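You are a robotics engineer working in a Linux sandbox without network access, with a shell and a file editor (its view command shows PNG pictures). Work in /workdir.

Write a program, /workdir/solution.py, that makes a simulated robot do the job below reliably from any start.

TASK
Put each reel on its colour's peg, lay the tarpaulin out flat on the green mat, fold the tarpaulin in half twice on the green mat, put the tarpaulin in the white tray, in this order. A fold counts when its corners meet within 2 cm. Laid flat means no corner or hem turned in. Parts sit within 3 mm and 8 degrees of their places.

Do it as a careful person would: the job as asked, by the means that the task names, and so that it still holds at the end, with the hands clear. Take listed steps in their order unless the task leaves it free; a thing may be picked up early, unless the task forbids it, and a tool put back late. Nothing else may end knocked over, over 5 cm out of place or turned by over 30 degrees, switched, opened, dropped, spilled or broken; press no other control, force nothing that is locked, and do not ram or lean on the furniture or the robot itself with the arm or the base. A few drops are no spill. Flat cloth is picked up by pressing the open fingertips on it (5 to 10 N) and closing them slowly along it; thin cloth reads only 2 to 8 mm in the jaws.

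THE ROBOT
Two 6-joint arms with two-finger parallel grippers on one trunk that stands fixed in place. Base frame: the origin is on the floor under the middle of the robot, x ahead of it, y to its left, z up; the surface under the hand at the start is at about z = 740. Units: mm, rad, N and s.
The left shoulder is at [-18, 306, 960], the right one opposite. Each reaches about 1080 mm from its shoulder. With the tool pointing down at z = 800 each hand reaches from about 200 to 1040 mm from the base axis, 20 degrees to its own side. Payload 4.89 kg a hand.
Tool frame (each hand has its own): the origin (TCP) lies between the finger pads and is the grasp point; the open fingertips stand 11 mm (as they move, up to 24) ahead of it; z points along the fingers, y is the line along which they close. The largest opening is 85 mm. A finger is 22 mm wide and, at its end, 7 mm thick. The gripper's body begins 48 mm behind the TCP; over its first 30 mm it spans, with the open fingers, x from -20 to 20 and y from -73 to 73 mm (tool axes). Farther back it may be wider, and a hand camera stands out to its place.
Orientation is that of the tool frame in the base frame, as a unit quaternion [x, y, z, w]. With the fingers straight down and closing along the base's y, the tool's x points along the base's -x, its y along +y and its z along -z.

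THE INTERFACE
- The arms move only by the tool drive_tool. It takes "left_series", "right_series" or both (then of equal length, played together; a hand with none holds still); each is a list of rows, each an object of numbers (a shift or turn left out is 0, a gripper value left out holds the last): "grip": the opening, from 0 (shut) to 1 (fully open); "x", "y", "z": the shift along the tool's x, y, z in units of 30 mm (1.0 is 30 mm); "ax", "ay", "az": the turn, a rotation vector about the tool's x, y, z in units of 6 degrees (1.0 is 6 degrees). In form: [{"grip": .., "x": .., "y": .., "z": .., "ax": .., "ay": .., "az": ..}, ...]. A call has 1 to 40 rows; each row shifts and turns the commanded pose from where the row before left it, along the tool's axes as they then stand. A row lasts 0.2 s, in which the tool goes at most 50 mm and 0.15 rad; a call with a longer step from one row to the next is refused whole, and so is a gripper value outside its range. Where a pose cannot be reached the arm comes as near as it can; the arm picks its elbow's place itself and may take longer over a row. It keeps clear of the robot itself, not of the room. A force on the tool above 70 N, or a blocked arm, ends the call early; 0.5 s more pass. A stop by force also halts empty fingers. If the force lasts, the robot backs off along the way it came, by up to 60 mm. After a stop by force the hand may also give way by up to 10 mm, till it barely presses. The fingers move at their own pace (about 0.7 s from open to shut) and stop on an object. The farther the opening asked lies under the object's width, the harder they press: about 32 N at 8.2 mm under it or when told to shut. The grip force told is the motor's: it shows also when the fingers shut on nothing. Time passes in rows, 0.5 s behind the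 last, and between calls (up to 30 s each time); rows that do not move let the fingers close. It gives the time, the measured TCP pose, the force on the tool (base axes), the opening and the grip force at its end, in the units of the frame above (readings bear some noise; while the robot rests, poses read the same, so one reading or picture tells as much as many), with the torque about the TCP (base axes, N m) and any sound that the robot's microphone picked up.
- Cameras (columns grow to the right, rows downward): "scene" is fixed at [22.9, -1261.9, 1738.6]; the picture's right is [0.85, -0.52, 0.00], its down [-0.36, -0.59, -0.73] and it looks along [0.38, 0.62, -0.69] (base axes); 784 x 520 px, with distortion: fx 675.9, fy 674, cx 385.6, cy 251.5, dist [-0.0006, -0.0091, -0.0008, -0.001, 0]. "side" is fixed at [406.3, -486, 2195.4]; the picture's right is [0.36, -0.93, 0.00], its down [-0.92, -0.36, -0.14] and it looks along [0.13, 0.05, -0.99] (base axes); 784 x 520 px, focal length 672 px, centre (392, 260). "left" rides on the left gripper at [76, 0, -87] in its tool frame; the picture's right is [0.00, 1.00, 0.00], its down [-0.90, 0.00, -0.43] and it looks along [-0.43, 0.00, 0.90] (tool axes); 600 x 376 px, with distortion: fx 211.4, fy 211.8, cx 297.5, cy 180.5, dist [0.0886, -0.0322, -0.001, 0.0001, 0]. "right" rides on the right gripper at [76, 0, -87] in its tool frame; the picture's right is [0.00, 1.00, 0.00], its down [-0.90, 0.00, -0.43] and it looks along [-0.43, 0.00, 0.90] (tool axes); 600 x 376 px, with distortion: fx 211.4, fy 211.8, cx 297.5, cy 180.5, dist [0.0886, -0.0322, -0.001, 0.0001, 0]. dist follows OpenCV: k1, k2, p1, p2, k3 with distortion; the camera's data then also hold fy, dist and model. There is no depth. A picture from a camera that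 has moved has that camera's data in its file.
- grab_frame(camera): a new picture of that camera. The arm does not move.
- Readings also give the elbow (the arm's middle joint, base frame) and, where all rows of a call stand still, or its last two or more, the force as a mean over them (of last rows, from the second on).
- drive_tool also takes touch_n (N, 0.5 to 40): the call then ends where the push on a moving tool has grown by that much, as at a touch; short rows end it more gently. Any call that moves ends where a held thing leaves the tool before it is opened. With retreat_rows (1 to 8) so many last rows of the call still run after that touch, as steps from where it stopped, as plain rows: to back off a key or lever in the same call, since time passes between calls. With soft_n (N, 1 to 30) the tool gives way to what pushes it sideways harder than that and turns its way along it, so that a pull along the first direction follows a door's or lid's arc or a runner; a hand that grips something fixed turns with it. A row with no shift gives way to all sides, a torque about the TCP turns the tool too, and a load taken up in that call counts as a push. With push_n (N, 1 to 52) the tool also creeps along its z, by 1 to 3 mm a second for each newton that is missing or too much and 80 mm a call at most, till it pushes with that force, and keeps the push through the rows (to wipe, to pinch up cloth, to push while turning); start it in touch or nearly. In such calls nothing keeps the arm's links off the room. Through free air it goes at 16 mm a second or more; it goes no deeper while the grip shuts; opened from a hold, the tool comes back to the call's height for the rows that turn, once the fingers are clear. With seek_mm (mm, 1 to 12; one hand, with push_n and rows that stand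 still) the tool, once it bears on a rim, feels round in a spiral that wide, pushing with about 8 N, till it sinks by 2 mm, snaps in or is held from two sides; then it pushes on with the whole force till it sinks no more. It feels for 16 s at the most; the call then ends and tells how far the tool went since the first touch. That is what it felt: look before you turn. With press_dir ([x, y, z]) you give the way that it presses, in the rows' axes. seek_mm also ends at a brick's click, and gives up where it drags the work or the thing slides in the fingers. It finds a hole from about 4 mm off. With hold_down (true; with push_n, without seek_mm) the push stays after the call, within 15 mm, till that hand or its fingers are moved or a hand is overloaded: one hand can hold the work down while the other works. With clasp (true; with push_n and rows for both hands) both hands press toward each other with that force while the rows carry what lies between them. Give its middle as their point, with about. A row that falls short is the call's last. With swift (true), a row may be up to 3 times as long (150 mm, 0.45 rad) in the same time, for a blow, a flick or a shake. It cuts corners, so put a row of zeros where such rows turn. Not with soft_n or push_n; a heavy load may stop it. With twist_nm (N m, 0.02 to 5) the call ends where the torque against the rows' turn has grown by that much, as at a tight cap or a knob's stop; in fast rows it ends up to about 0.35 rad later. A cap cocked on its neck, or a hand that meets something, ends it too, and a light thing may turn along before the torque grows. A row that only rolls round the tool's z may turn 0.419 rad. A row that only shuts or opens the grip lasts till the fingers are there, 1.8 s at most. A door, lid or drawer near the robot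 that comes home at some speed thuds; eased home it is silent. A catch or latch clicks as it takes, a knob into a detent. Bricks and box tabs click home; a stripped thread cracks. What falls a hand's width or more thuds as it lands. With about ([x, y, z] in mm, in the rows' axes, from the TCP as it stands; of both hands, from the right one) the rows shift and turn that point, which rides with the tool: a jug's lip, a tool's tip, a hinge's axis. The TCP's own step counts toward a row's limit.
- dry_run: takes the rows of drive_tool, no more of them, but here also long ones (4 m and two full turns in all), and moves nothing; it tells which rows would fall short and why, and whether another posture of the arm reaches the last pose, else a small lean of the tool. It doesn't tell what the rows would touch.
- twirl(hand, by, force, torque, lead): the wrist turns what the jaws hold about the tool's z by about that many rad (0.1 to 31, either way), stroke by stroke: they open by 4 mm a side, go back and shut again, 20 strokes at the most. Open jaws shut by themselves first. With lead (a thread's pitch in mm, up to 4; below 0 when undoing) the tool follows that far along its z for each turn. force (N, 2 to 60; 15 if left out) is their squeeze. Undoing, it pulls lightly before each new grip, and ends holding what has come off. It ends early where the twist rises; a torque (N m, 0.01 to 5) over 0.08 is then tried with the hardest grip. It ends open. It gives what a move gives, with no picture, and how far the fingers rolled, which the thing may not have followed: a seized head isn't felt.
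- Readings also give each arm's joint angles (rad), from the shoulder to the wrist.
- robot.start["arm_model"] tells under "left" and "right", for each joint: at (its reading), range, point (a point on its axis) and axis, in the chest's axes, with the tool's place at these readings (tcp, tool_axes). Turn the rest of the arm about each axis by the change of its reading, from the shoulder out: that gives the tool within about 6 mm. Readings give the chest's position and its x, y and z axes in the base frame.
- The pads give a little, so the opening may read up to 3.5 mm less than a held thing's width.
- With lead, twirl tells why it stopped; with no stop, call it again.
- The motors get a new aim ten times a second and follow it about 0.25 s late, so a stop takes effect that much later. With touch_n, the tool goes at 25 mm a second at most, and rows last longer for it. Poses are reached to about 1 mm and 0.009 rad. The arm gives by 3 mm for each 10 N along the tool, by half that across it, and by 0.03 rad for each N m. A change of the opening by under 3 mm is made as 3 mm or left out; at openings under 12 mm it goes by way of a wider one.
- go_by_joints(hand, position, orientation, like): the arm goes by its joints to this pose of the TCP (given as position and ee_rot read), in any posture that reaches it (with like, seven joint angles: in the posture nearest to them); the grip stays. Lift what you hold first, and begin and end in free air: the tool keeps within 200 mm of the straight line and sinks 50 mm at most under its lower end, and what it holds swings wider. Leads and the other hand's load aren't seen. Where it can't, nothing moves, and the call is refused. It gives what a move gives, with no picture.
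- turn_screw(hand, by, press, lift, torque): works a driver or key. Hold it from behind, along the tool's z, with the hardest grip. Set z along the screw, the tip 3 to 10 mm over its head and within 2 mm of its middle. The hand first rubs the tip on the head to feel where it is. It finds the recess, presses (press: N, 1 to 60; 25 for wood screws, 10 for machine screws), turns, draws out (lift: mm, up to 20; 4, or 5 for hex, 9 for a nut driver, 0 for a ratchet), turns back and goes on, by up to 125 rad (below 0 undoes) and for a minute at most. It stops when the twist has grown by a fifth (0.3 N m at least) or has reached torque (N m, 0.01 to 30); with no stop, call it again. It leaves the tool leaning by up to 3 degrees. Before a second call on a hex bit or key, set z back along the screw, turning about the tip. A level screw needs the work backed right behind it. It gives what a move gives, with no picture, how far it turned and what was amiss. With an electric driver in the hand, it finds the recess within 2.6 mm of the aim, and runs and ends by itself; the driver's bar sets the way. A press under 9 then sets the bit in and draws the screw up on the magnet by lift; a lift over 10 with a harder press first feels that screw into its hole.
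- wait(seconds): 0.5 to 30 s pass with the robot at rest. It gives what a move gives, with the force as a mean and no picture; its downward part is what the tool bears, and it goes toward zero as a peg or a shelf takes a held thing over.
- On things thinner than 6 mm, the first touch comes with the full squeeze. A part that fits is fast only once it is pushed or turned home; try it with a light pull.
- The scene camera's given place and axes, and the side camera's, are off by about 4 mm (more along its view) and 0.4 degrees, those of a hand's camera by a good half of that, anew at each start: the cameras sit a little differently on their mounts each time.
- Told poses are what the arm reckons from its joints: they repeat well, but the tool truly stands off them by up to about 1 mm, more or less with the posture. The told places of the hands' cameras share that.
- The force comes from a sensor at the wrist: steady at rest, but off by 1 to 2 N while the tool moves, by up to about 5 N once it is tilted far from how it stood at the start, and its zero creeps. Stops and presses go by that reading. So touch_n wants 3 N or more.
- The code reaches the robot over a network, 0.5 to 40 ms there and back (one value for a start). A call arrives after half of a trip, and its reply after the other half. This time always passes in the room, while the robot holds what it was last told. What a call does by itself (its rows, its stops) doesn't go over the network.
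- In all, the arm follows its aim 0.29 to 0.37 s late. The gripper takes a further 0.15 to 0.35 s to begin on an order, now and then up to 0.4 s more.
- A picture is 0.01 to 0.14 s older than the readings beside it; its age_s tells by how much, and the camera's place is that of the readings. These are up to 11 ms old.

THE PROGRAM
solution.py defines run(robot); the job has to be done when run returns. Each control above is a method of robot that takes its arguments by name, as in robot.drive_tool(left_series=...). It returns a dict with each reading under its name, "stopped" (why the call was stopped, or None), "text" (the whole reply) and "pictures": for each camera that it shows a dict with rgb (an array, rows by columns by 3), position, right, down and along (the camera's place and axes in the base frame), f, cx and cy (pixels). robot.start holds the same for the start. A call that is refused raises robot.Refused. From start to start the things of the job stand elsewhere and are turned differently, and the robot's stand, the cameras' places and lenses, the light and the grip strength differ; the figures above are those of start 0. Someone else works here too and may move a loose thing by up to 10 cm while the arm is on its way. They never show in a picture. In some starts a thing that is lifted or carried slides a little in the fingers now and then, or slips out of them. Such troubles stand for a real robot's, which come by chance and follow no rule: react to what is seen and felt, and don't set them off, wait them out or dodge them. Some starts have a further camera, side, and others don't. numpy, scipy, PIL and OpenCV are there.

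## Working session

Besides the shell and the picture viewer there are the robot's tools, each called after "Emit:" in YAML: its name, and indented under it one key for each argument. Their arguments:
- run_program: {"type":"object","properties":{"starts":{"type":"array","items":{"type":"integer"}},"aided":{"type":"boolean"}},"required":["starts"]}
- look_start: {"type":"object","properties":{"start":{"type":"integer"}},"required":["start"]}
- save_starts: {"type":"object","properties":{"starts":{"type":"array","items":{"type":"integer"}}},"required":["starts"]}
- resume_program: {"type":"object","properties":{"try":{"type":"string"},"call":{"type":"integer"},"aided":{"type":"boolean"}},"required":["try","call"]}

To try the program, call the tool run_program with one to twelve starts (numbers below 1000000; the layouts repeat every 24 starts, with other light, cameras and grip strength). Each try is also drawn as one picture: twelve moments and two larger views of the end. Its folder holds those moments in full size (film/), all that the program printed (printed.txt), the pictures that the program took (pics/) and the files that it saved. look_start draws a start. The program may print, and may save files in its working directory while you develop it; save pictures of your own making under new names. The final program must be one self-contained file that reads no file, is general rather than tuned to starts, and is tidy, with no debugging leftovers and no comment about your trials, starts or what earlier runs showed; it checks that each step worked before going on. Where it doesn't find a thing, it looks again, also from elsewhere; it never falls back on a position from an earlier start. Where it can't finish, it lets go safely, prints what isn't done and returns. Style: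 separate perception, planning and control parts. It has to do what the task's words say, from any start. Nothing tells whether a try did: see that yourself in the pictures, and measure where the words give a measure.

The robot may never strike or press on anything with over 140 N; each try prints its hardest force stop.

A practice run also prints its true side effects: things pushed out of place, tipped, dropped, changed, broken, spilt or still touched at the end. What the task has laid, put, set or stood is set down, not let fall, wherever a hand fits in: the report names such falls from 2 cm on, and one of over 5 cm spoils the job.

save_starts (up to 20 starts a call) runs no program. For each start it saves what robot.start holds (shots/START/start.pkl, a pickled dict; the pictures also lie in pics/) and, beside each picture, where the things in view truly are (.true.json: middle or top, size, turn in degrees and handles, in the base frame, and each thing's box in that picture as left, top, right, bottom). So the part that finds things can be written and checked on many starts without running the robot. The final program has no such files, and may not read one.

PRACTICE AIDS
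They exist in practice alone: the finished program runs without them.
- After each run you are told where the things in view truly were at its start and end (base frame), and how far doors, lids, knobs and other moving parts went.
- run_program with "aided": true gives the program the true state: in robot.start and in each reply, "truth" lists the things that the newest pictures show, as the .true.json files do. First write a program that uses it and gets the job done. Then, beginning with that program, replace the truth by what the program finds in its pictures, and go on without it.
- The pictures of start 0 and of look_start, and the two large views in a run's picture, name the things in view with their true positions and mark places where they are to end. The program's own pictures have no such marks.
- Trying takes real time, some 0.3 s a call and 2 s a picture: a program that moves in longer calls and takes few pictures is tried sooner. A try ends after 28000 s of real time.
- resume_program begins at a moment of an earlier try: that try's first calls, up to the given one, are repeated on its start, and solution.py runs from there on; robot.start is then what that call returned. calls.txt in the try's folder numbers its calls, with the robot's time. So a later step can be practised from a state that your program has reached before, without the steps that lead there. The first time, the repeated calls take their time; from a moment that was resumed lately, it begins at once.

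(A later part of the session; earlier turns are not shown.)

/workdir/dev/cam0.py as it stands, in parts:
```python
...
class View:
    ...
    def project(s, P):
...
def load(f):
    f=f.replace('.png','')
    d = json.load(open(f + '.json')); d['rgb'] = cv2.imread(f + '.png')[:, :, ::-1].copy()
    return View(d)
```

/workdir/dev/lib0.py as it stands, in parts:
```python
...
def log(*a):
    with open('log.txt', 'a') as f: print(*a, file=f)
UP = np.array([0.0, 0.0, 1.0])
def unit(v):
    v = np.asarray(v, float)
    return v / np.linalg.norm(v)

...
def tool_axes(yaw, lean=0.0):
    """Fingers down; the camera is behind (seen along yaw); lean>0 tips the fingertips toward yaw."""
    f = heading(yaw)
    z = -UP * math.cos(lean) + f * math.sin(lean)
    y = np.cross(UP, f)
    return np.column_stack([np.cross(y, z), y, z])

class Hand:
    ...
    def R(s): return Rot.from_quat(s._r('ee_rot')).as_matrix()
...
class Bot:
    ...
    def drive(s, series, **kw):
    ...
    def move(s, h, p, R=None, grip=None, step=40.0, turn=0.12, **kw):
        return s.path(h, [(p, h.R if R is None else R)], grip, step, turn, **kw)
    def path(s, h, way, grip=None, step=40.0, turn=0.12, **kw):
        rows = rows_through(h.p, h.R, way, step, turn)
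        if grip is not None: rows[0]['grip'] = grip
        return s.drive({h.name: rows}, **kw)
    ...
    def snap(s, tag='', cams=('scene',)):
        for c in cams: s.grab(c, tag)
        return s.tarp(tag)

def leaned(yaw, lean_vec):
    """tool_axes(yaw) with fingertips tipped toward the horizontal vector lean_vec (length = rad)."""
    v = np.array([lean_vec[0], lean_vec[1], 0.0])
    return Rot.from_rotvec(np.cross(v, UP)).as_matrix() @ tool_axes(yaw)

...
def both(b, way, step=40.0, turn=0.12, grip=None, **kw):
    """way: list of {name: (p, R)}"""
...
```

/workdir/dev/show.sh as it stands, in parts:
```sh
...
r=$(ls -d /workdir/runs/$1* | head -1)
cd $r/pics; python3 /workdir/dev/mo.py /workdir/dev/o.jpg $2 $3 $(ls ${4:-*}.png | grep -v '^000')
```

Emit:
resume_program:
  try: "007_start4"
  call: 73
  aided: true

```text
start 4: the program ran to its end; ended at 98 s after 24 calls; force stops 0; side effects: none; picture: runs/008_start4/film.png
truly, at the start (base frame, mm): red strap reel middle [800.0, 205.0, 755.0], turned 14.0 degrees; yellow strap reel middle [726.0, 212.0, 755.0], turned -153.0 degrees; green strap reel middle [841.0, 105.0, 755.0], turned 78.0 degrees; black strap reel middle [631.0, 281.0, 755.0], turned 128.0 degrees; tarpaulin middle [714.0, 602.0, 741.0], its own corners [[901.0, 741.0, 738.0], [541.0, 741.0, 739.0], [532.0, 471.0, 744.0], [893.0, 472.0, 743.0]], 100% lying open; green mat top [710.0, 290.0, 742.0], turned -90.0 degrees; white tray top [753.0, -45.0, 745.0], turned -90.0 degrees; white tray middle [715.0, -45.0, 758.0], turned -90.0 degrees; spare servo middle [632.0, -205.0, 750.0], turned -82.0 degrees; bearing packet middle [740.0, -205.0, 749.0], turned -96.0 degrees; spares box left front ear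 middle [625.0, -287.0, 741.0], turned to -0.0 degrees (shut 90.0, open 0.0); spares box left side middle [714.0, -287.0, 741.0], turned to -0.0 degrees (shut 90.0, open 0.0); spares box left back ear middle [802.0, -287.0, 741.0], turned to 0.0 degrees (shut 90.0, open 0.0); spares box front wall middle [625.0, -400.0, 741.0], turned to -0.0 degrees (shut 90.0, open 0.0); spares box wall top middle [595.0, -400.0, 741.0], turned to -0.0 degrees (shut 90.0, open 0.0); spares box inner wall middle [566.0, -400.0, 741.0], turned to -0.0 degrees (shut 90.0, open 0.0)
truly, at the end (base frame, mm): red strap reel middle [590.0, 29.0, 758.0], turned 14.0 degrees; yellow strap reel middle [590.0, -21.0, 758.0], turned -153.0 degrees; green strap reel middle [590.0, -69.0, 758.0], turned 78.0 degrees; black strap reel middle [590.0, -119.0, 758.0], turned 128.0 degrees; tarpaulin middle [704.0, 206.0, 750.0], its own corners [[848.0, 129.0, 743.0], [781.0, 231.0, 750.0], [673.0, 248.0, 769.0], [578.0, 125.0, 743.0]], 42% lying open; green mat top [710.0, 290.0, 742.0], turned -90.0 degrees; white tray top [753.0, -45.0, 745.0], turned -90.0 degrees; spares box inner wall middle [566.0, -400.0, 741.0], turned to -0.0 degrees (shut 90.0, open 0.0); spares box wall top middle [595.0, -400.0, 741.0], turned to -0.0 degrees (shut 90.0, open 0.0); spares box front wall middle [625.0, -400.0, 741.0], turned to -0.0 degrees (shut 90.0, open 0.0); spares box right front ear middle [625.0, -513.0, 741.0], turned to -0.0 degrees (shut 90.0, open 0.0); spares box left front ear middle [625.0, -287.0, 741.0], turned to -0.0 degrees (shut 90.0, open 0.0); white tray middle [715.0, -45.0, 758.0], turned -90.0 degrees; printed battery cover middle [680.0, -590.0, 749.0], turned -85.0 degrees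; spares box middle [714.0, -400.0, 741.0], turned -90.0 degrees; spares box right side middle [714.0, -513.0, 741.0], turned to -0.0 degrees (shut 90.0, open 0.0)
truly, parts that move: spares box left front ear turns from 90 (shut) to 0 (open) degrees: -0 at the start, -0 to -0 on the way, -0 at the end; spares box left side turns from 90 (shut) to 0 (open) degrees: -0 at the start, -0 to -0 on the way, -0 at the end; spares box left back ear turns from 90 (shut) to 0 (open) degrees: 0 at the start, 0 to 0 on the way, 0 at the end; spares box front wall turns from 90 (shut) to 0 (open) degrees: -0 at the start, -0 to -0 on the way, -0 at the end; spares box wall top turns from 90 (shut) to 0 (open) degrees: -0 at the start, -0 to -0 on the way, -0 at the end; spares box inner wall turns from 90 (shut) to 0 (open) degrees: -0 at the start, -0 to -0 on the way, -0 at the end; spares box right front ear turns from 90 (shut) to 0 (open) degrees: -0 at the start, -0 to -0 on the way, -0 at the end; spares box right side turns from 90 (shut) to 0 (open) degrees: -0 at the start, -0 to -0 on the way, -0 at the end
```

```bash
cd /workdir; cat > dev/crop.py <<'E'
import sys,glob,os,cv2,numpy as np
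sys.path.insert(0,'/workdir/dev')
from cam0 import load
# crop.py run cols size x y [names]: hand pictures whole; fixed cameras cropped round the point
r=sorted(glob.glob(f'/workdir/runs/{sys.argv[1]}*'))[-1]; cols=int(sys.argv[2]); W=int(sys.argv[3]); P=np.array([float(sys.argv[4]),float(sys.argv[5]),770])
fs=sorted(glob.glob(r+'/pics/*.png'))
if len(sys.argv)>6:
    lo,hi=map(int,sys.argv[6].split('-')); fs=[f for f in fs if lo<=int(os.path.basename(f).split('_')[0])<=hi]
if len(sys.argv)>7: fs=[f for f in fs if any(k in os.path.basename(f) for k in sys.argv[7].split(','))]
H=W*3//4; ims=[]
for f in fs:
    v=load(f); im=v.rgb[:,:,::-1]
    if 'sce' in f or 'side' in f:
        u=v.project(P[None])[0]; s=v.fx/np.linalg.norm(v.c-P)*620/W
    else: u=np.array([300,188]); s=500/W
    im=cv2.warpAffine(im,np.array([[s,0,u[0]-s*W/2],[0,s,u[1]-s*H/2]]),(W,H),flags=cv2.WARP_INVERSE_MAP|cv2.INTER_CUBIC)
    im=cv2.convertScaleAbs(im,alpha=1.4)
    cv2.putText(im,os.path.basename(f)[:-4],(4,16),0,0.5,(0,255,255),1); ims.append(im)
while len(ims)%cols: ims.append(np.zeros_like(ims[0]))
cv2.imwrite('/workdir/dev/o.jpg',np.vstack([np.hstack(ims[i:i+cols]) for i in range(0,len(ims),cols)]),[1,90])
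E
cat > dev/last.sh <<'E'
#!/bin/bash
cd /workdir; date; r=$(ls -d runs/* | tail -1); grep -v grab $r/log.txt | cut -c1-230 | grep -v "${DROP:-drive.*{} real}"; python3 dev/crop.py $(basename $r) "$@"
E
dev/last.sh 4 400 700 290
```

```text
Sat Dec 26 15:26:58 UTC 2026
TARP start [690.0, 298.0, 743.0] [[848.0, 126.0, 743.0], [809.0, 485.0, 743.0], [540.0, 463.0, 744.0], [579.0, 108.0, 743.0]] top 745.0 open 1.0 {}
  [drive 10 rows {} real 5.2s clock 83.3]  ('left', [678.4, 441.9, 768.8], [0.4, 0.7, -0.9], 45.2)
  [drive 2 rows {'push_n': 7} real 4.8s clock 84.3]  ('left', [678.4, 442.0, 765.0], [-1.4, -0.4, 5.2], 45.5)
  [drive 3 rows {'push_n': 7} real 10.9s clock 86.1]  ('left', [682.0, 419.1, 767.8], [1.6, 0.3, 8.6], 7.3)
pinch opening 7.3
TARP pinched [689.0, 294.0, 744.0] [[848.0, 126.0, 743.0], [775.0, 479.0, 743.0], [562.0, 466.0, 743.0], [579.0, 107.0, 743.0]] top 764.0 open 0.94 {}
  [drive 8 rows {} real 12.8s clock 88.4]  ('left', [687.8, 345.5, 882.5], [0.3, 0.6, -1.4], 2.3)
TARP a [694.0, 274.0, 779.0] [[848.0, 129.0, 743.0], [693.0, 402.0, 790.0], [685.0, 395.0, 781.0], [578.0, 122.0, 743.0]] top 872.0 open 0.63 {}
  [drive 8 rows {} real 16.4s clock 90.7]  ('left', [702.1, 227.9, 880.9], [-0.5, 0.7, -0.2], 2.3)
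TARP b [701.0, 231.0, 779.0] [[849.0, 129.0, 743.0], [717.0, 319.0, 819.0], [697.0, 298.0, 797.0], [579.0, 125.0, 743.0]] top 873.0 open 0.45 {}
  [drive 7 rows {} real 15.5s clock 92.7]  ('left', [709.0, 151.0, 787.9], [0.3, 1.5, -0.5], 2.3)
TARP c [703.0, 208.0, 752.0] [[849.0, 129.0, 743.0], [768.0, 232.0, 747.0], [672.0, 251.0, 769.0], [578.0, 125.0, 743.0]] top 790.0 open 0.42 {}
  [drive 1 rows {} real 8.1s clock 94.2]  ('left', [709.1, 151.0, 787.9], [0.8, 1.5, -0.4], 42.2)
TARP open [704.0, 206.0, 750.0] [[848.0, 129.0, 743.0], [781.0, 231.0, 750.0], [673.0, 248.0, 770.0], [578.0, 125.0, 743.0]] top 783.0 open 0.42 {}
  [drive 5 rows {} real 4.6s clock 95.8]  ('left', [715.3, 91.6, 847.6], [-0.1, 0.1, -0.8], 42.2)
TARP away [704.0, 206.0, 750.0] [[848.0, 129.0, 743.0], [781.0, 231.0, 750.0], [673.0, 248.0, 769.0], [578.0, 125.0, 743.0]] top 783.0 open 0.42 {}
  [drive 6 rows {} real 3.4s clock 97.9]  ('left', [679.4, 219.6, 950.4], [0.1, 0.0, -1.3], 84.8)
TARP end [704.0, 206.0, 750.0] [[848.0, 129.0, 743.0], [781.0, 231.0, 750.0], [673.0, 248.0, 769.0], [578.0, 125.0, 743.0]] top 783.0 open 0.42 {}
```

View /workdir/dev/o.jpg

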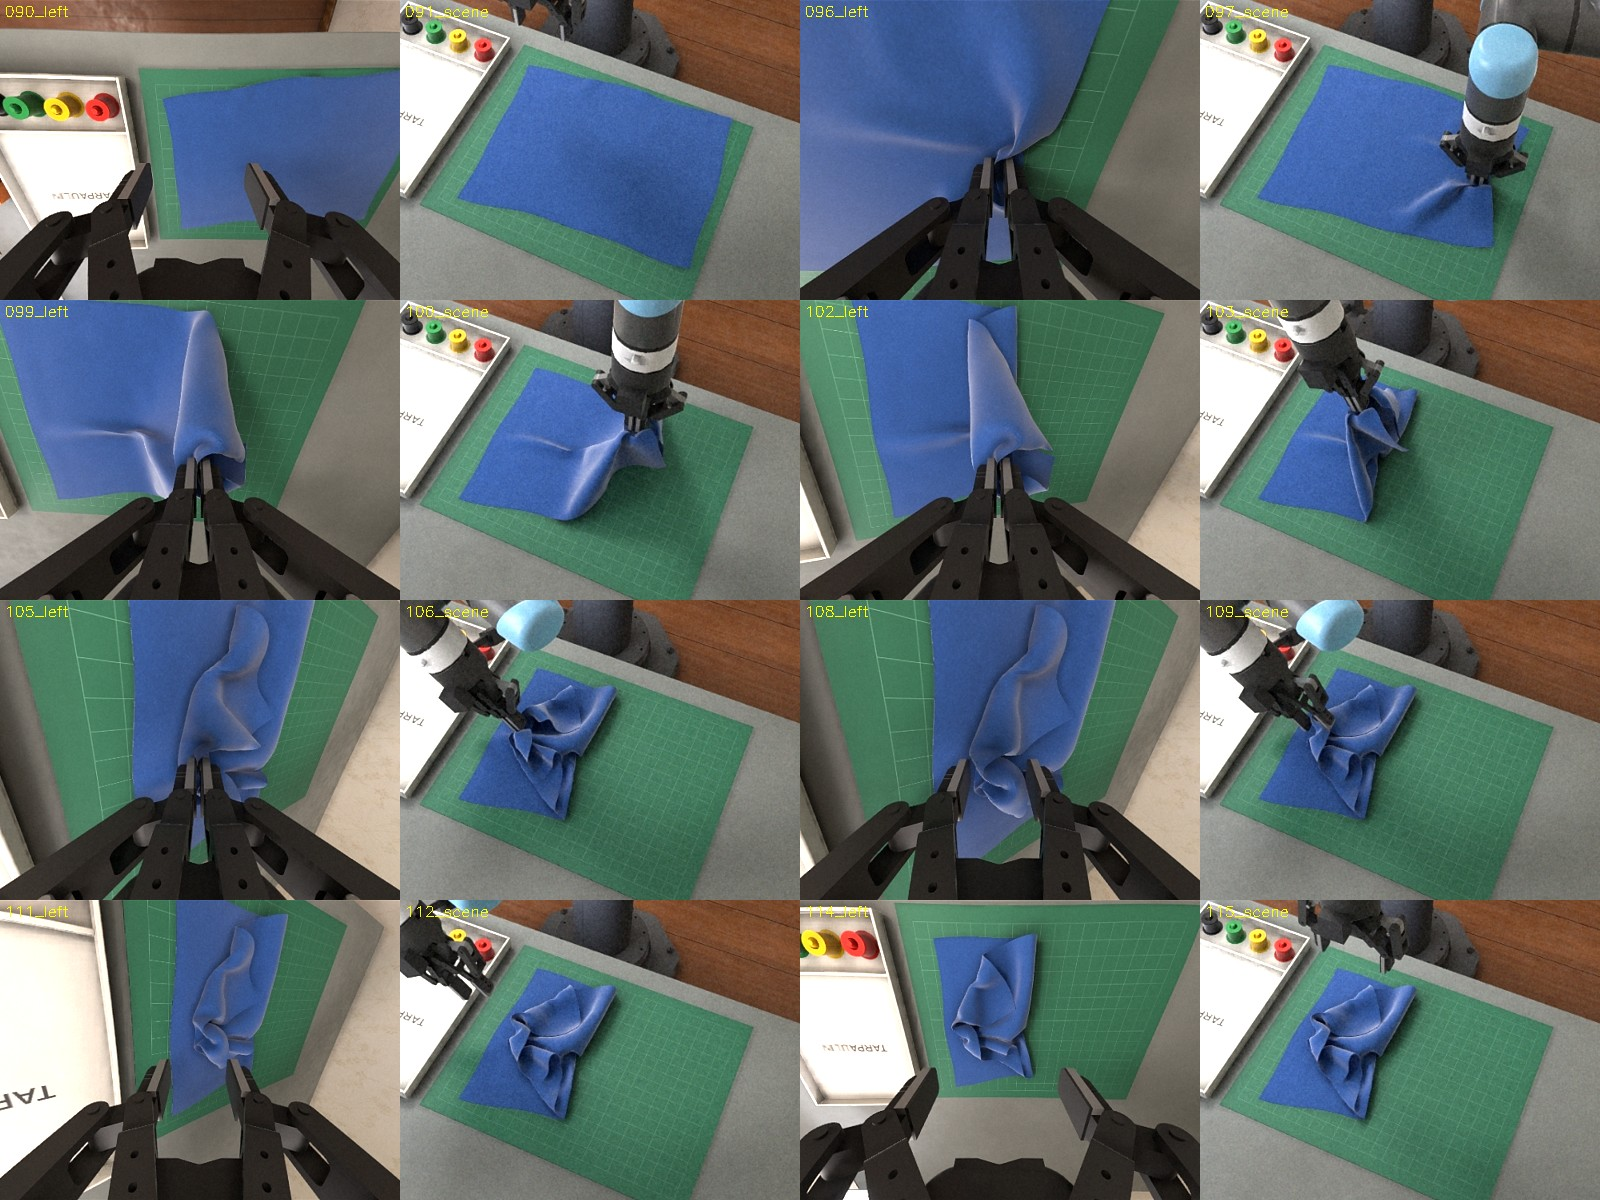

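```bash
cd /workdir; cat >> dev/lib0.py <<'E'

def tipoff(w):
    return math.sqrt(57.5**2 - (w/2 - 5.6)**2) - 33

def tips(d):
    """{name: (tip xyz, R)} -> tcp poses for shut fingers"""
    return {n: (np.asarray(p) - R[:, 2]*24.2, R) for n, (p, R) in d.items()}

def pinch2(b, spots, w, push=7, z=743.0, n=4, high=None):
    def at(h):
        return {k: (np.array([P[0], P[1], z + h + 11*math.sqrt(1 - min(1, R[2, 2]**2))]) - R[:, 2]*tipoff(w), R) for k, (P, R) in spots.items()}
    both(b, ([at(high)] if high else []) + [at(50), at(4)], grip=w/85)
    b.drive({k: [dict()]*2 for k in spots}, push_n=push)
    b.drive({k: [dict(grip=w/85*(1 - (i+1)/n), x=0.001) for i in range(n)] + [dict()] for k in spots}, push_n=push)
    log('pinch opening', b.left.opening, b.right.opening)
E
cat > dev/e7.py <<'E'
def run(robot):
    b = Bot(robot)
    L, Rr = b.left, b.right
    c = b.snap('start')
    c[:, 2] = 0
    N = (c[2] + c[3])/2; F = (c[0] + c[1])/2
    e = unit(F - N); yaw = math.atan2(e[1], e[0]); d = np.cross(UP, e)
    b.move(L, [*(F - e*20)[:2], 900], tool_axes(yaw))
    pl, pr = F - e*22, N + e*22
    RL, RR = leaned(yaw, e*0), leaned(yaw, e*0.15)
    pinch2(b, dict(left=(pl, RL), right=(pr, RR)), 50, high=150)
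    b.snap('pinched', ('left', 'right', 'scene'))
    def go(pts):
        both(b, [tips(dict(left=(pl + d*s + (743 + h)*UP, leaned(yaw, -d*a)), right=(pr + d*s + (743 + h)*UP, leaned(yaw, e*.15 - d*a)))) for s, h, a in pts], step=20)
    go([(0, 80, 0)])
    b.snap('a', ('left', 'scene'))
    go([(0, 140, 0), (60, 185, 0)])
    b.snap('b', ('left', 'scene'))
    go([(60, 160, 0), (30, 130, 0)])
    b.snap('c', ('left', 'scene'))
    go([(-70, 45, 0), (-125, 8, -0.0)])
    b.snap('d', ('left', 'scene'))
    b.drive({k: [dict(grip=0.4)] for k in ('left', 'right')})
    b.snap('open', ('left', 'scene'))
    go([(-140, 70, 0)])
    both(b, [dict(left=(np.array([700, 250, 950]), tool_axes(0)), right=(np.array([500, -200, 950]), tool_axes(0)))], grip=1)
    b.snap('end', ('left', 'scene'))
E
cat dev/lib0.py dev/e7.py > solution.py
```

```text
(no output)
```

Emit:
resume_program:
  try: "007_start4"
  call: 73
  aided: true

```text
start 4: the program ran to its end; ended at 112 s after 27 calls; force stops 0; side effects: none; picture: runs/009_start4/film.png
truly, at the start (base frame, mm): red strap reel middle [800.0, 205.0, 755.0], turned 14.0 degrees; yellow strap reel middle [726.0, 212.0, 755.0], turned -153.0 degrees; green strap reel middle [841.0, 105.0, 755.0], turned 78.0 degrees; black strap reel middle [631.0, 281.0, 755.0], turned 128.0 degrees; tarpaulin middle [714.0, 602.0, 741.0], its own corners [[901.0, 741.0, 738.0], [541.0, 741.0, 739.0], [532.0, 471.0, 744.0], [893.0, 472.0, 743.0]], 100% lying open; green mat top [710.0, 290.0, 742.0], turned -90.0 degrees; white tray top [753.0, -45.0, 745.0], turned -90.0 degrees; white tray middle [715.0, -45.0, 758.0], turned -90.0 degrees; spare servo middle [632.0, -205.0, 750.0], turned -82.0 degrees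; bearing packet middle [740.0, -205.0, 749.0], turned -96.0 degrees; spares box left front ear middle [625.0, -287.0, 741.0], turned to -0.0 degrees (shut 90.0, open 0.0); spares box left side middle [714.0, -287.0, 741.0], turned to -0.0 degrees (shut 90.0, open 0.0); spares box left back ear middle [802.0, -287.0, 741.0], turned to 0.0 degrees (shut 90.0, open 0.0); spares box front wall middle [625.0, -400.0, 741.0], turned to -0.0 degrees (shut 90.0, open 0.0); spares box wall top middle [595.0, -400.0, 741.0], turned to -0.0 degrees (shut 90.0, open 0.0); spares box inner wall middle [566.0, -400.0, 741.0], turned to -0.0 degrees (shut 90.0, open 0.0)
truly, at the end (base frame, mm): red strap reel middle [590.0, 29.0, 758.0], turned 14.0 degrees; yellow strap reel middle [590.0, -21.0, 758.0], turned -153.0 degrees; green strap reel middle [590.0, -69.0, 758.0], turned 78.0 degrees; black strap reel middle [590.0, -119.0, 758.0], turned 128.0 degrees; tarpaulin middle [691.0, 244.0, 744.0], its own corners [[832.0, 342.0, 743.0], [811.0, 343.0, 743.0], [543.0, 312.0, 745.0], [563.0, 319.0, 743.0]], 53% lying open; green mat top [710.0, 290.0, 742.0], turned -90.0 degrees; white tray top [753.0, -45.0, 745.0], turned -90.0 degrees; spare servo middle [632.0, -205.0, 750.0], turned -82.0 degrees; spares box left front ear middle [625.0, -287.0, 741.0], turned to -0.0 degrees (shut 90.0, open 0.0); spares box inner wall middle [566.0, -400.0, 741.0], turned to -0.0 degrees (shut 90.0, open 0.0); spares box wall top middle [595.0, -400.0, 741.0], turned to -0.0 degrees (shut 90.0, open 0.0); spares box left side middle [714.0, -287.0, 741.0], turned to -0.0 degrees (shut 90.0, open 0.0); bearing packet middle [740.0, -205.0, 749.0], turned -96.0 degrees; spares box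 front wall middle [625.0, -400.0, 741.0], turned to -0.0 degrees (shut 90.0, open 0.0); white tray middle [715.0, -45.0, 758.0], turned -90.0 degrees; spares box middle [714.0, -400.0, 741.0], turned -90.0 degrees
truly, parts that move: spares box left front ear turns from 90 (shut) to 0 (open) degrees: -0 at the start, -0 to -0 on the way, -0 at the end; spares box left side turns from 90 (shut) to 0 (open) degrees: -0 at the start, -0 to -0 on the way, -0 at the end; spares box left back ear turns from 90 (shut) to 0 (open) degrees: 0 at the start, 0 to 0 on the way, 0 at the end; spares box front wall turns from 90 (shut) to 0 (open) degrees: -0 at the start, -0 to -0 on the way, -0 at the end; spares box wall top turns from 90 (shut) to 0 (open) degrees: -0 at the start, -0 to -0 on the way, -0 at the end; spares box inner wall turns from 90 (shut) to 0 (open) degrees: -0 at the start, -0 to -0 on the way, -0 at the end; spares box right front ear turns from 90 (shut) to 0 (open) degrees: -0 at the start, -0 to -0 on the way, -0 at the end; spares box right side turns from 90 (shut) to 0 (open) degrees: -0 at the start, -0 to -0 on the way, -0 at the end
```

```bash
cd /workdir; DROP=xxx dev/last.sh 4 400 700 290
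```

```text
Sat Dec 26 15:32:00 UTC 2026
TARP start [690.0, 298.0, 743.0] [[848.0, 126.0, 743.0], [809.0, 485.0, 743.0], [540.0, 463.0, 744.0], [579.0, 108.0, 743.0]] top 745.0 open 1.0 {}
  [drive 7 rows {} real 3.8s clock 82.7]  ('left', [809.2, 302.9, 899.1], [-0.3, 0.1, -0.2], 68.3)
  [drive 24 rows {} real 11.0s clock 88.1]  ('left', [808.3, 304.4, 768.6], [-0.2, -0.1, -0.7], 50.5) ('right', [578.6, 287.1, 770.5], [-0.9, -0.1, 0.3], 50.5)
  [drive 2 rows {'push_n': 7} real 5.1s clock 89.1]  ('left', [808.2, 304.4, 764.0], [-0.3, 1.1, 3.6], 50.5) ('right', [579.5, 287.5, 765.2], [-0.3, -0.4, 1.9], 50.5)
  [drive 5 rows {'push_n': 7} real 38.4s clock 97.7]  ('left', [808.3, 304.9, 767.4], [0.1, 2.2, 6.9], 2.6) ('right', [579.8, 287.7, 768.3], [-0.5, -0.2, 7.2], 3.3)
pinch opening 2.6 3.3
TARP pinched [689.0, 297.0, 744.0] [[845.0, 143.0, 743.0], [806.0, 467.0, 743.0], [537.0, 437.0, 744.0], [575.0, 130.0, 743.0]] top 764.0 open 0.92 {}
  [drive 4 rows {} real 7.8s clock 99.2]  ('left', [806.0, 303.9, 842.8], [-0.3, 0.8, -0.9], 2.6) ('right', [577.8, 285.8, 843.4], [-0.1, 0.4, -0.7], 3.3)
TARP a [687.0, 293.0, 767.0] [[843.0, 176.0, 743.0], [806.0, 427.0, 743.0], [537.0, 399.0, 744.0], [574.0, 160.0, 743.0]] top 834.0 open 0.71 {}
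  [drive 8 rows {} real 11.3s clock 101.5]  ('left', [802.0, 363.0, 953.0], [-0.3, 0.4, -1.3], 2.6) ('right', [573.5, 343.8, 949.9], [0.1, -0.3, -0.6], 3.3)
TARP b [684.0, 353.0, 850.0] [[832.0, 359.0, 762.0], [811.0, 361.0, 765.0], [541.0, 367.0, 778.0], [564.0, 337.0, 762.0]] top 943.0 open 0.09 {}
  [drive 5 rows {} real 8.3s clock 103.1]  ('left', [804.9, 333.2, 896.9], [-0.9, 1.0, 0.0], 2.6) ('right', [575.2, 315.0, 897.1], [0.3, 0.6, -0.1], 3.3)
TARP c [686.0, 324.0, 801.0] [[831.0, 367.0, 743.0], [809.0, 370.0, 743.0], [542.0, 342.0, 743.0], [562.0, 346.0, 743.0]] top 887.0 open 0.17 {}
  [drive 11 rows {} real 14.1s clock 106.0]  ('left', [815.4, 179.6, 775.1], [-0.5, 0.7, -0.6], 2.6) ('right', [587.2, 163.1, 775.1], [-0.6, 0.2, -0.1], 3.3)
TARP d [691.0, 244.0, 745.0] [[832.0, 342.0, 743.0], [811.0, 343.0, 743.0], [543.0, 311.0, 745.0], [563.0, 319.0, 743.0]] top 766.0 open 0.51 {}
  [drive 1 rows {} real 9.5s clock 107.4]  ('left', [815.5, 179.8, 775.2], [-0.7, 1.1, -0.4], 33.7) ('right', [587.3, 163.2, 775.2], [-0.3, 0.3, 0.1], 34.0)
TARP open [691.0, 244.0, 744.0] [[832.0, 342.0, 743.0], [811.0, 343.0, 743.0], [543.0, 312.0, 745.0], [563.0, 319.0, 743.0]] top 758.0 open 0.53 {}
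  [drive 4 rows {} real 5.6s clock 108.9]  ('left', [816.1, 163.6, 837.0], [-0.7, 1.2, -0.8], 33.7) ('right', [588.2, 146.9, 836.5], [-0.6, -0.2, -0.1], 34.0)
  [drive 10 rows {} real 5.3s clock 111.5]  ('left', [700.9, 250.5, 950.7], [-0.4, 0.6, -0.7], 85.1) ('right', [499.6, -200.6, 949.8], [-0.4, 0.1, -0.4], 85.1)
TARP end [691.0, 244.0, 744.0] [[832.0, 342.0, 743.0], [811.0, 343.0, 743.0], [543.0, 312.0, 745.0], [563.0, 319.0, 743.0]] top 758.0 open 0.53 {}
```

View /workdir/dev/o.jpg

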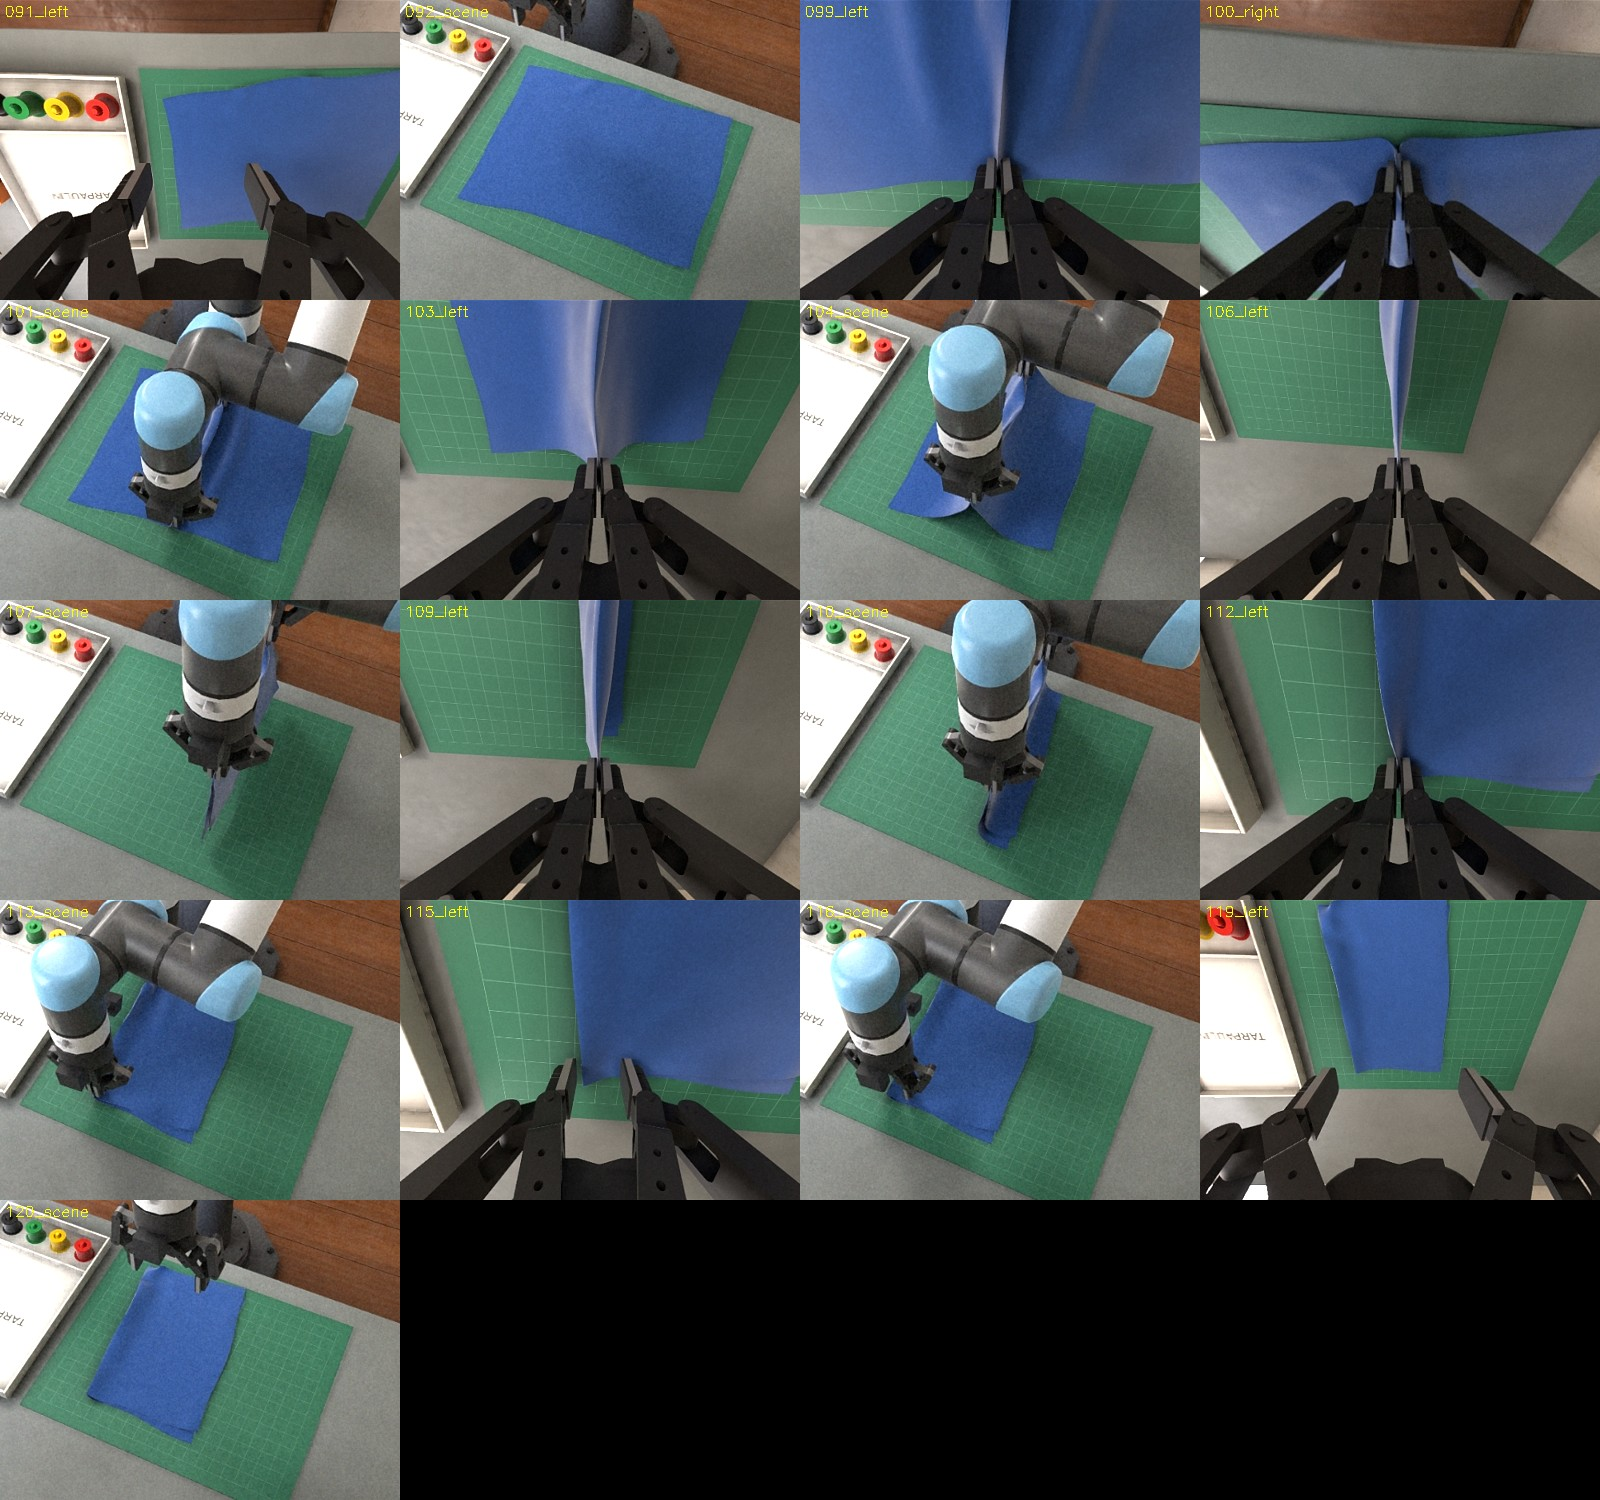

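```bash
cd /workdir; cat > dev/e8.py <<'E'
def run(robot):
    b = Bot(robot)
    L, Rr = b.left, b.right
    c = b.snap('start')
    c[:, 2] = 0
    F = (c[0] + c[1])/2; N = (c[2] + c[3])/2
    d = unit(F - N); e = np.cross(UP, d); yaw = math.atan2(d[1], d[0])
    m = (F + N)/2
    pl, pr = m - e*15, m - e*155
    def RL(a=0): return leaned(yaw - math.pi/2, -e*0.2 + d*a)
    def RR(a=0): return leaned(yaw + math.pi/2, e*0.2 + d*a)
    pinch2(b, dict(left=(pl, RL()), right=(pr, RR())), 50, z=745, high=150, n=2)
    b.snap('pinched', ('left', 'right', 'scene'))
    def go(pts):
        both(b, [tips(dict(left=(pl + d*s + (743 + h)*UP, RL(a)), right=(pr + d*s + (743 + h)*UP, RR(a)))) for s, h, a in pts], step=20)
    go([(0, 70, 0)])
    b.snap('a', ('left', 'right', 'scene'))
    go([(0, 110, 0), (50, 140, 0)])
    b.snap('b', ('left', 'scene'))
    go([(50, 120, 0), (25, 95, 0)])
    go([(-50, 35, 0), (-85, 10, -0.0)])
    b.snap('d', ('left', 'right', 'scene'))
    b.drive({k: [dict(grip=0.4)] for k in ('left', 'right')})
    go([(-100, 70, 0)])
    both(b, [dict(left=(np.array([700, 400, 900]), tool_axes(-math.pi/2)), right=(np.array([500, -200, 950]), tool_axes(0)))], grip=1)
    b.move(L, [700, 230, 880], tool_axes(0, -0.4))
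    b.snap('end', ('left', 'scene'))
E
cat dev/lib0.py dev/e8.py > solution.py
```

```text
(no output)
```

Emit:
resume_program:
  try: "009_start4"
  call: 100
  aided: true

```text
start 4: the program ran to its end; ended at 138 s after 25 calls; force stops 0; side effects: none; picture: runs/010_start4/film.png
truly, at the start (base frame, mm): red strap reel middle [800.0, 205.0, 755.0], turned 14.0 degrees; yellow strap reel middle [726.0, 212.0, 755.0], turned -153.0 degrees; green strap reel middle [841.0, 105.0, 755.0], turned 78.0 degrees; black strap reel middle [631.0, 281.0, 755.0], turned 128.0 degrees; tarpaulin middle [714.0, 602.0, 741.0], its own corners [[901.0, 741.0, 738.0], [541.0, 741.0, 739.0], [532.0, 471.0, 744.0], [893.0, 472.0, 743.0]], 100% lying open; green mat top [710.0, 290.0, 742.0], turned -90.0 degrees; white tray top [753.0, -45.0, 745.0], turned -90.0 degrees; white tray middle [715.0, -45.0, 758.0], turned -90.0 degrees; spare servo middle [632.0, -205.0, 750.0], turned -82.0 degrees; bearing packet middle [740.0, -205.0, 749.0], turned -96.0 degrees; spares box left front ear middle [625.0, -287.0, 741.0], turned to -0.0 degrees (shut 90.0, open 0.0); spares box left side middle [714.0, -287.0, 741.0], turned to -0.0 degrees (shut 90.0, open 0.0); spares box left back ear middle [802.0, -287.0, 741.0], turned to 0.0 degrees (shut 90.0, open 0.0); spares box front wall middle [625.0, -400.0, 741.0], turned to -0.0 degrees (shut 90.0, open 0.0); spares box wall top middle [595.0, -400.0, 741.0], turned to -0.0 degrees (shut 90.0, open 0.0); spares box inner wall middle [566.0, -400.0, 741.0], turned to -0.0 degrees (shut 90.0, open 0.0)
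truly, at the end (base frame, mm): red strap reel middle [590.0, 29.0, 758.0], turned 14.0 degrees; yellow strap reel middle [590.0, -21.0, 758.0], turned -153.0 degrees; green strap reel middle [590.0, -69.0, 758.0], turned 78.0 degrees; black strap reel middle [590.0, -119.0, 758.0], turned 128.0 degrees; tarpaulin middle [656.0, 241.0, 751.0], its own corners [[738.0, 330.0, 743.0], [710.0, 335.0, 744.0], [653.0, 314.0, 743.0], [706.0, 326.0, 743.0]], 27% lying open; green mat top [710.0, 290.0, 742.0], turned -90.0 degrees; white tray top [753.0, -45.0, 745.0], turned -90.0 degrees; spare servo middle [632.0, -205.0, 750.0], turned -82.0 degrees; spares box left front ear middle [625.0, -287.0, 741.0], turned to -0.0 degrees (shut 90.0, open 0.0); spares box inner wall middle [566.0, -400.0, 741.0], turned to -0.0 degrees (shut 90.0, open 0.0); spares box wall top middle [595.0, -400.0, 741.0], turned to -0.0 degrees (shut 90.0, open 0.0); white tray middle [715.0, -45.0, 758.0], turned -90.0 degrees; spares box left side middle [714.0, -287.0, 741.0], turned to -0.0 degrees (shut 90.0, open 0.0); bearing packet middle [740.0, -205.0, 749.0], turned -96.0 degrees; spares box front wall middle [625.0, -400.0, 741.0], turned to -0.0 degrees (shut 90.0, open 0.0); spares box middle [714.0, -400.0, 741.0], turned -90.0 degrees
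truly, parts that move: spares box left front ear turns from 90 (shut) to 0 (open) degrees: -0 at the start, -0 to -0 on the way, -0 at the end; spares box left side turns from 90 (shut) to 0 (open) degrees: -0 at the start, -0 to -0 on the way, -0 at the end; spares box left back ear turns from 90 (shut) to 0 (open) degrees: 0 at the start, 0 to 0 on the way, 0 at the end; spares box front wall turns from 90 (shut) to 0 (open) degrees: -0 at the start, -0 to -0 on the way, -0 at the end; spares box wall top turns from 90 (shut) to 0 (open) degrees: -0 at the start, -0 to -0 on the way, -0 at the end; spares box inner wall turns from 90 (shut) to 0 (open) degrees: -0 at the start, -0 to -0 on the way, -0 at the end; spares box right front ear turns from 90 (shut) to 0 (open) degrees: -0 at the start, -0 to -0 on the way, -0 at the end; spares box right side turns from 90 (shut) to 0 (open) degrees: -0 at the start, -0 to -0 on the way, -0 at the end
```

```bash
cd /workdir; DROP=xxx dev/last.sh 4 400 700 290
```

```text
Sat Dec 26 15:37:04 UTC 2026
TARP start [691.0, 244.0, 744.0] [[832.0, 342.0, 743.0], [811.0, 343.0, 743.0], [543.0, 312.0, 745.0], [563.0, 319.0, 743.0]] top 758.0 open 0.53 {}
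  [drive 19 rows {} real 4.6s clock 116.0]  ('left', [687.9, 317.6, 771.7], [-0.4, 0.5, -0.9], 50.5) ('right', [704.1, 171.2, 770.9], [0.4, 0.0, 0.9], 50.5)
  [drive 2 rows {'push_n': 7} real 3.2s clock 117.0]  ('left', [687.2, 316.4, 767.1], [-0.5, 1.3, 0.9], 50.5) ('right', [703.6, 171.8, 766.5], [0.1, -0.5, 1.7], 50.5)
  [drive 3 rows {'push_n': 7} real 15.5s clock 121.0]  ('left', [687.8, 316.4, 769.8], [-0.3, -1.4, 6.4], 7.9) ('right', [704.2, 172.6, 769.6], [0.3, 2.3, 8.3], 8.2)
pinch opening 7.9 8.2
TARP pinched [693.0, 244.0, 745.0] [[815.0, 341.0, 743.0], [790.0, 341.0, 744.0], [565.0, 313.0, 745.0], [583.0, 323.0, 743.0]] top 767.0 open 0.46 {}
  [drive 4 rows {} real 7.6s clock 122.5]  ('left', [687.9, 318.4, 833.3], [-0.3, -2.0, -0.1], 4.0) ('right', [703.3, 169.8, 831.6], [0.0, 2.6, -0.4], 7.9)
TARP a [693.0, 244.0, 770.0] [[787.0, 335.0, 743.0], [762.0, 337.0, 743.0], [613.0, 326.0, 746.0], [623.0, 330.0, 743.0]] top 826.0 open 0.33 {}
  [drive 6 rows {} real 9.0s clock 124.4]  ('left', [738.7, 324.0, 906.4], [-1.6, -1.3, -1.1], 4.0) ('right', [753.0, 175.2, 907.5], [-0.3, 1.9, -0.6], 7.9)
TARP b [744.0, 249.0, 831.0] [[754.0, 328.0, 745.0], [756.0, 336.0, 775.0], [728.0, 325.0, 767.0], [731.0, 335.0, 772.0]] top 901.0 open 0.09 {}
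  [drive 4 rows {} real 5.7s clock 125.8]  ('left', [713.1, 321.9, 861.6], [-0.5, -2.5, -0.6], 4.0) ('right', [728.0, 172.2, 860.9], [0.4, 3.2, -0.3], 7.9)
  [drive 8 rows {} real 10.3s clock 128.1]  ('left', [603.9, 310.2, 777.4], [0.4, -1.6, 1.5], 4.0) ('right', [619.1, 161.6, 777.2], [-0.1, 2.0, 0.8], 7.9)
TARP d [653.0, 240.0, 751.0] [[737.0, 325.0, 744.0], [709.0, 331.0, 744.0], [652.0, 313.0, 743.0], [705.0, 322.0, 743.0]] top 772.0 open 0.24 {}
  [drive 1 rows {} real 5.1s clock 129.3]  ('left', [603.6, 310.3, 776.4], [-0.1, 0.4, -0.2], 34.0) ('right', [619.0, 161.4, 776.7], [-0.1, -0.1, 0.2], 34.0)
  [drive 4 rows {} real 4.3s clock 130.8]  ('left', [589.0, 309.0, 836.9], [-0.6, 0.2, -1.0], 34.0) ('right', [603.2, 160.0, 836.6], [0.8, 0.2, -0.8], 34.0)
  [drive 14 rows {} real 2.6s clock 134.2]  ('left', [700.1, 400.8, 900.1], [-0.8, 0.1, -0.7], 85.1) ('right', [502.0, -201.1, 950.7], [-0.4, 0.3, -0.1], 85.1)
  [drive 14 rows {} real 2.5s clock 137.6]  ('left', [699.4, 229.5, 879.7], [-1.7, 1.1, 0.0], 85.1)
TARP end [656.0, 241.0, 751.0] [[738.0, 330.0, 743.0], [710.0, 335.0, 744.0], [653.0, 314.0, 743.0], [706.0, 326.0, 743.0]] top 768.0 open 0.27 {}
```

View /workdir/dev/o.jpg

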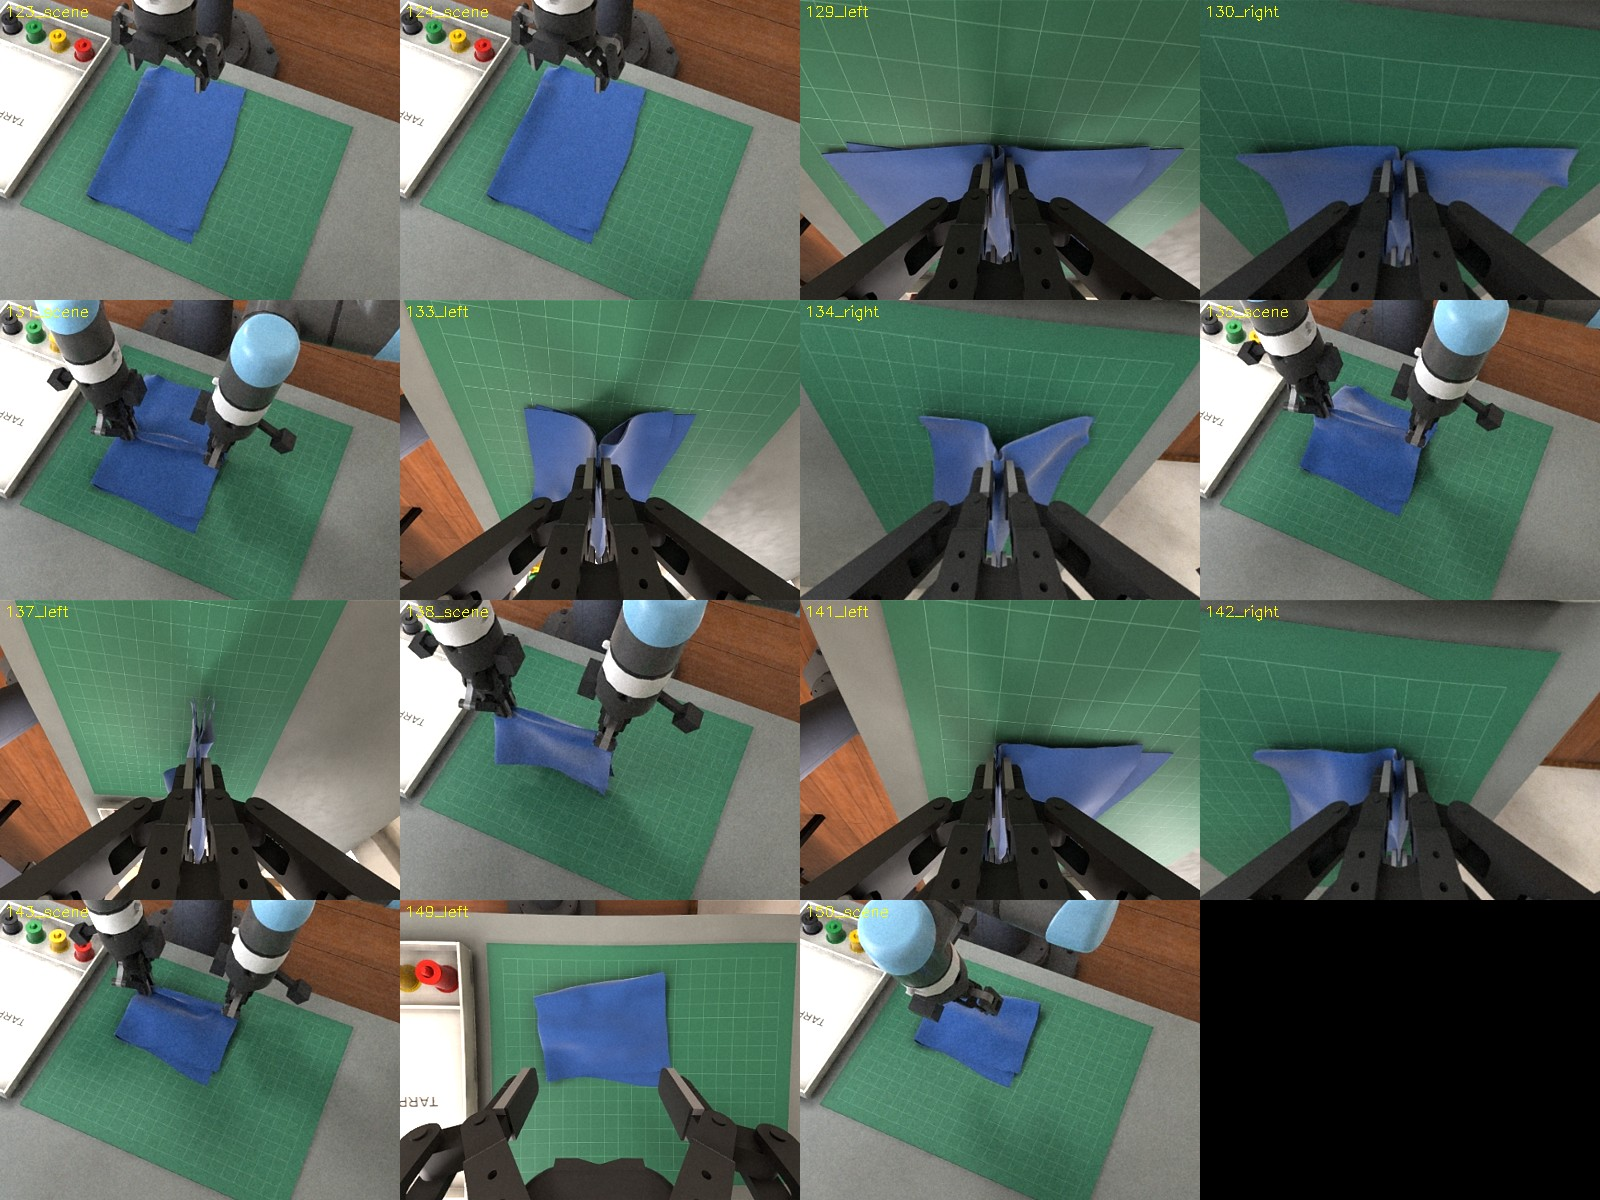

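```bash
cd /workdir; cat > dev/zoom.py <<'E'
import cv2,numpy as np,sys,glob
# zoom.py run cols scale x0 y0 w h pics...
r=sorted(glob.glob(f'/workdir/runs/{sys.argv[1]}*'))[-1]; cols=int(sys.argv[2]); s=float(sys.argv[3]); x,y,w,h=map(int,sys.argv[4:8])
ims=[]
for n in sys.argv[8:]:
    f=glob.glob(f'{r}/pics/{n}*.png')[0]
    im=cv2.convertScaleAbs(cv2.resize(cv2.imread(f)[y:y+h,x:x+w],None,fx=s,fy=s,interpolation=cv2.INTER_CUBIC),alpha=1.6)
    cv2.putText(im,n,(4,16),0,0.5,(0,255,255),1); ims.append(im)
while len(ims)%cols: ims.append(np.zeros_like(ims[0]))
cv2.imwrite('/workdir/dev/o.jpg',np.vstack([np.hstack(ims[i:i+cols]) for i in range(0,len(ims),cols)]),[1,90])
E
python3 dev/zoom.py 010 3 3.5 230 100 140 130 129 133 137 130 134 141
```

```text
(no output)
```

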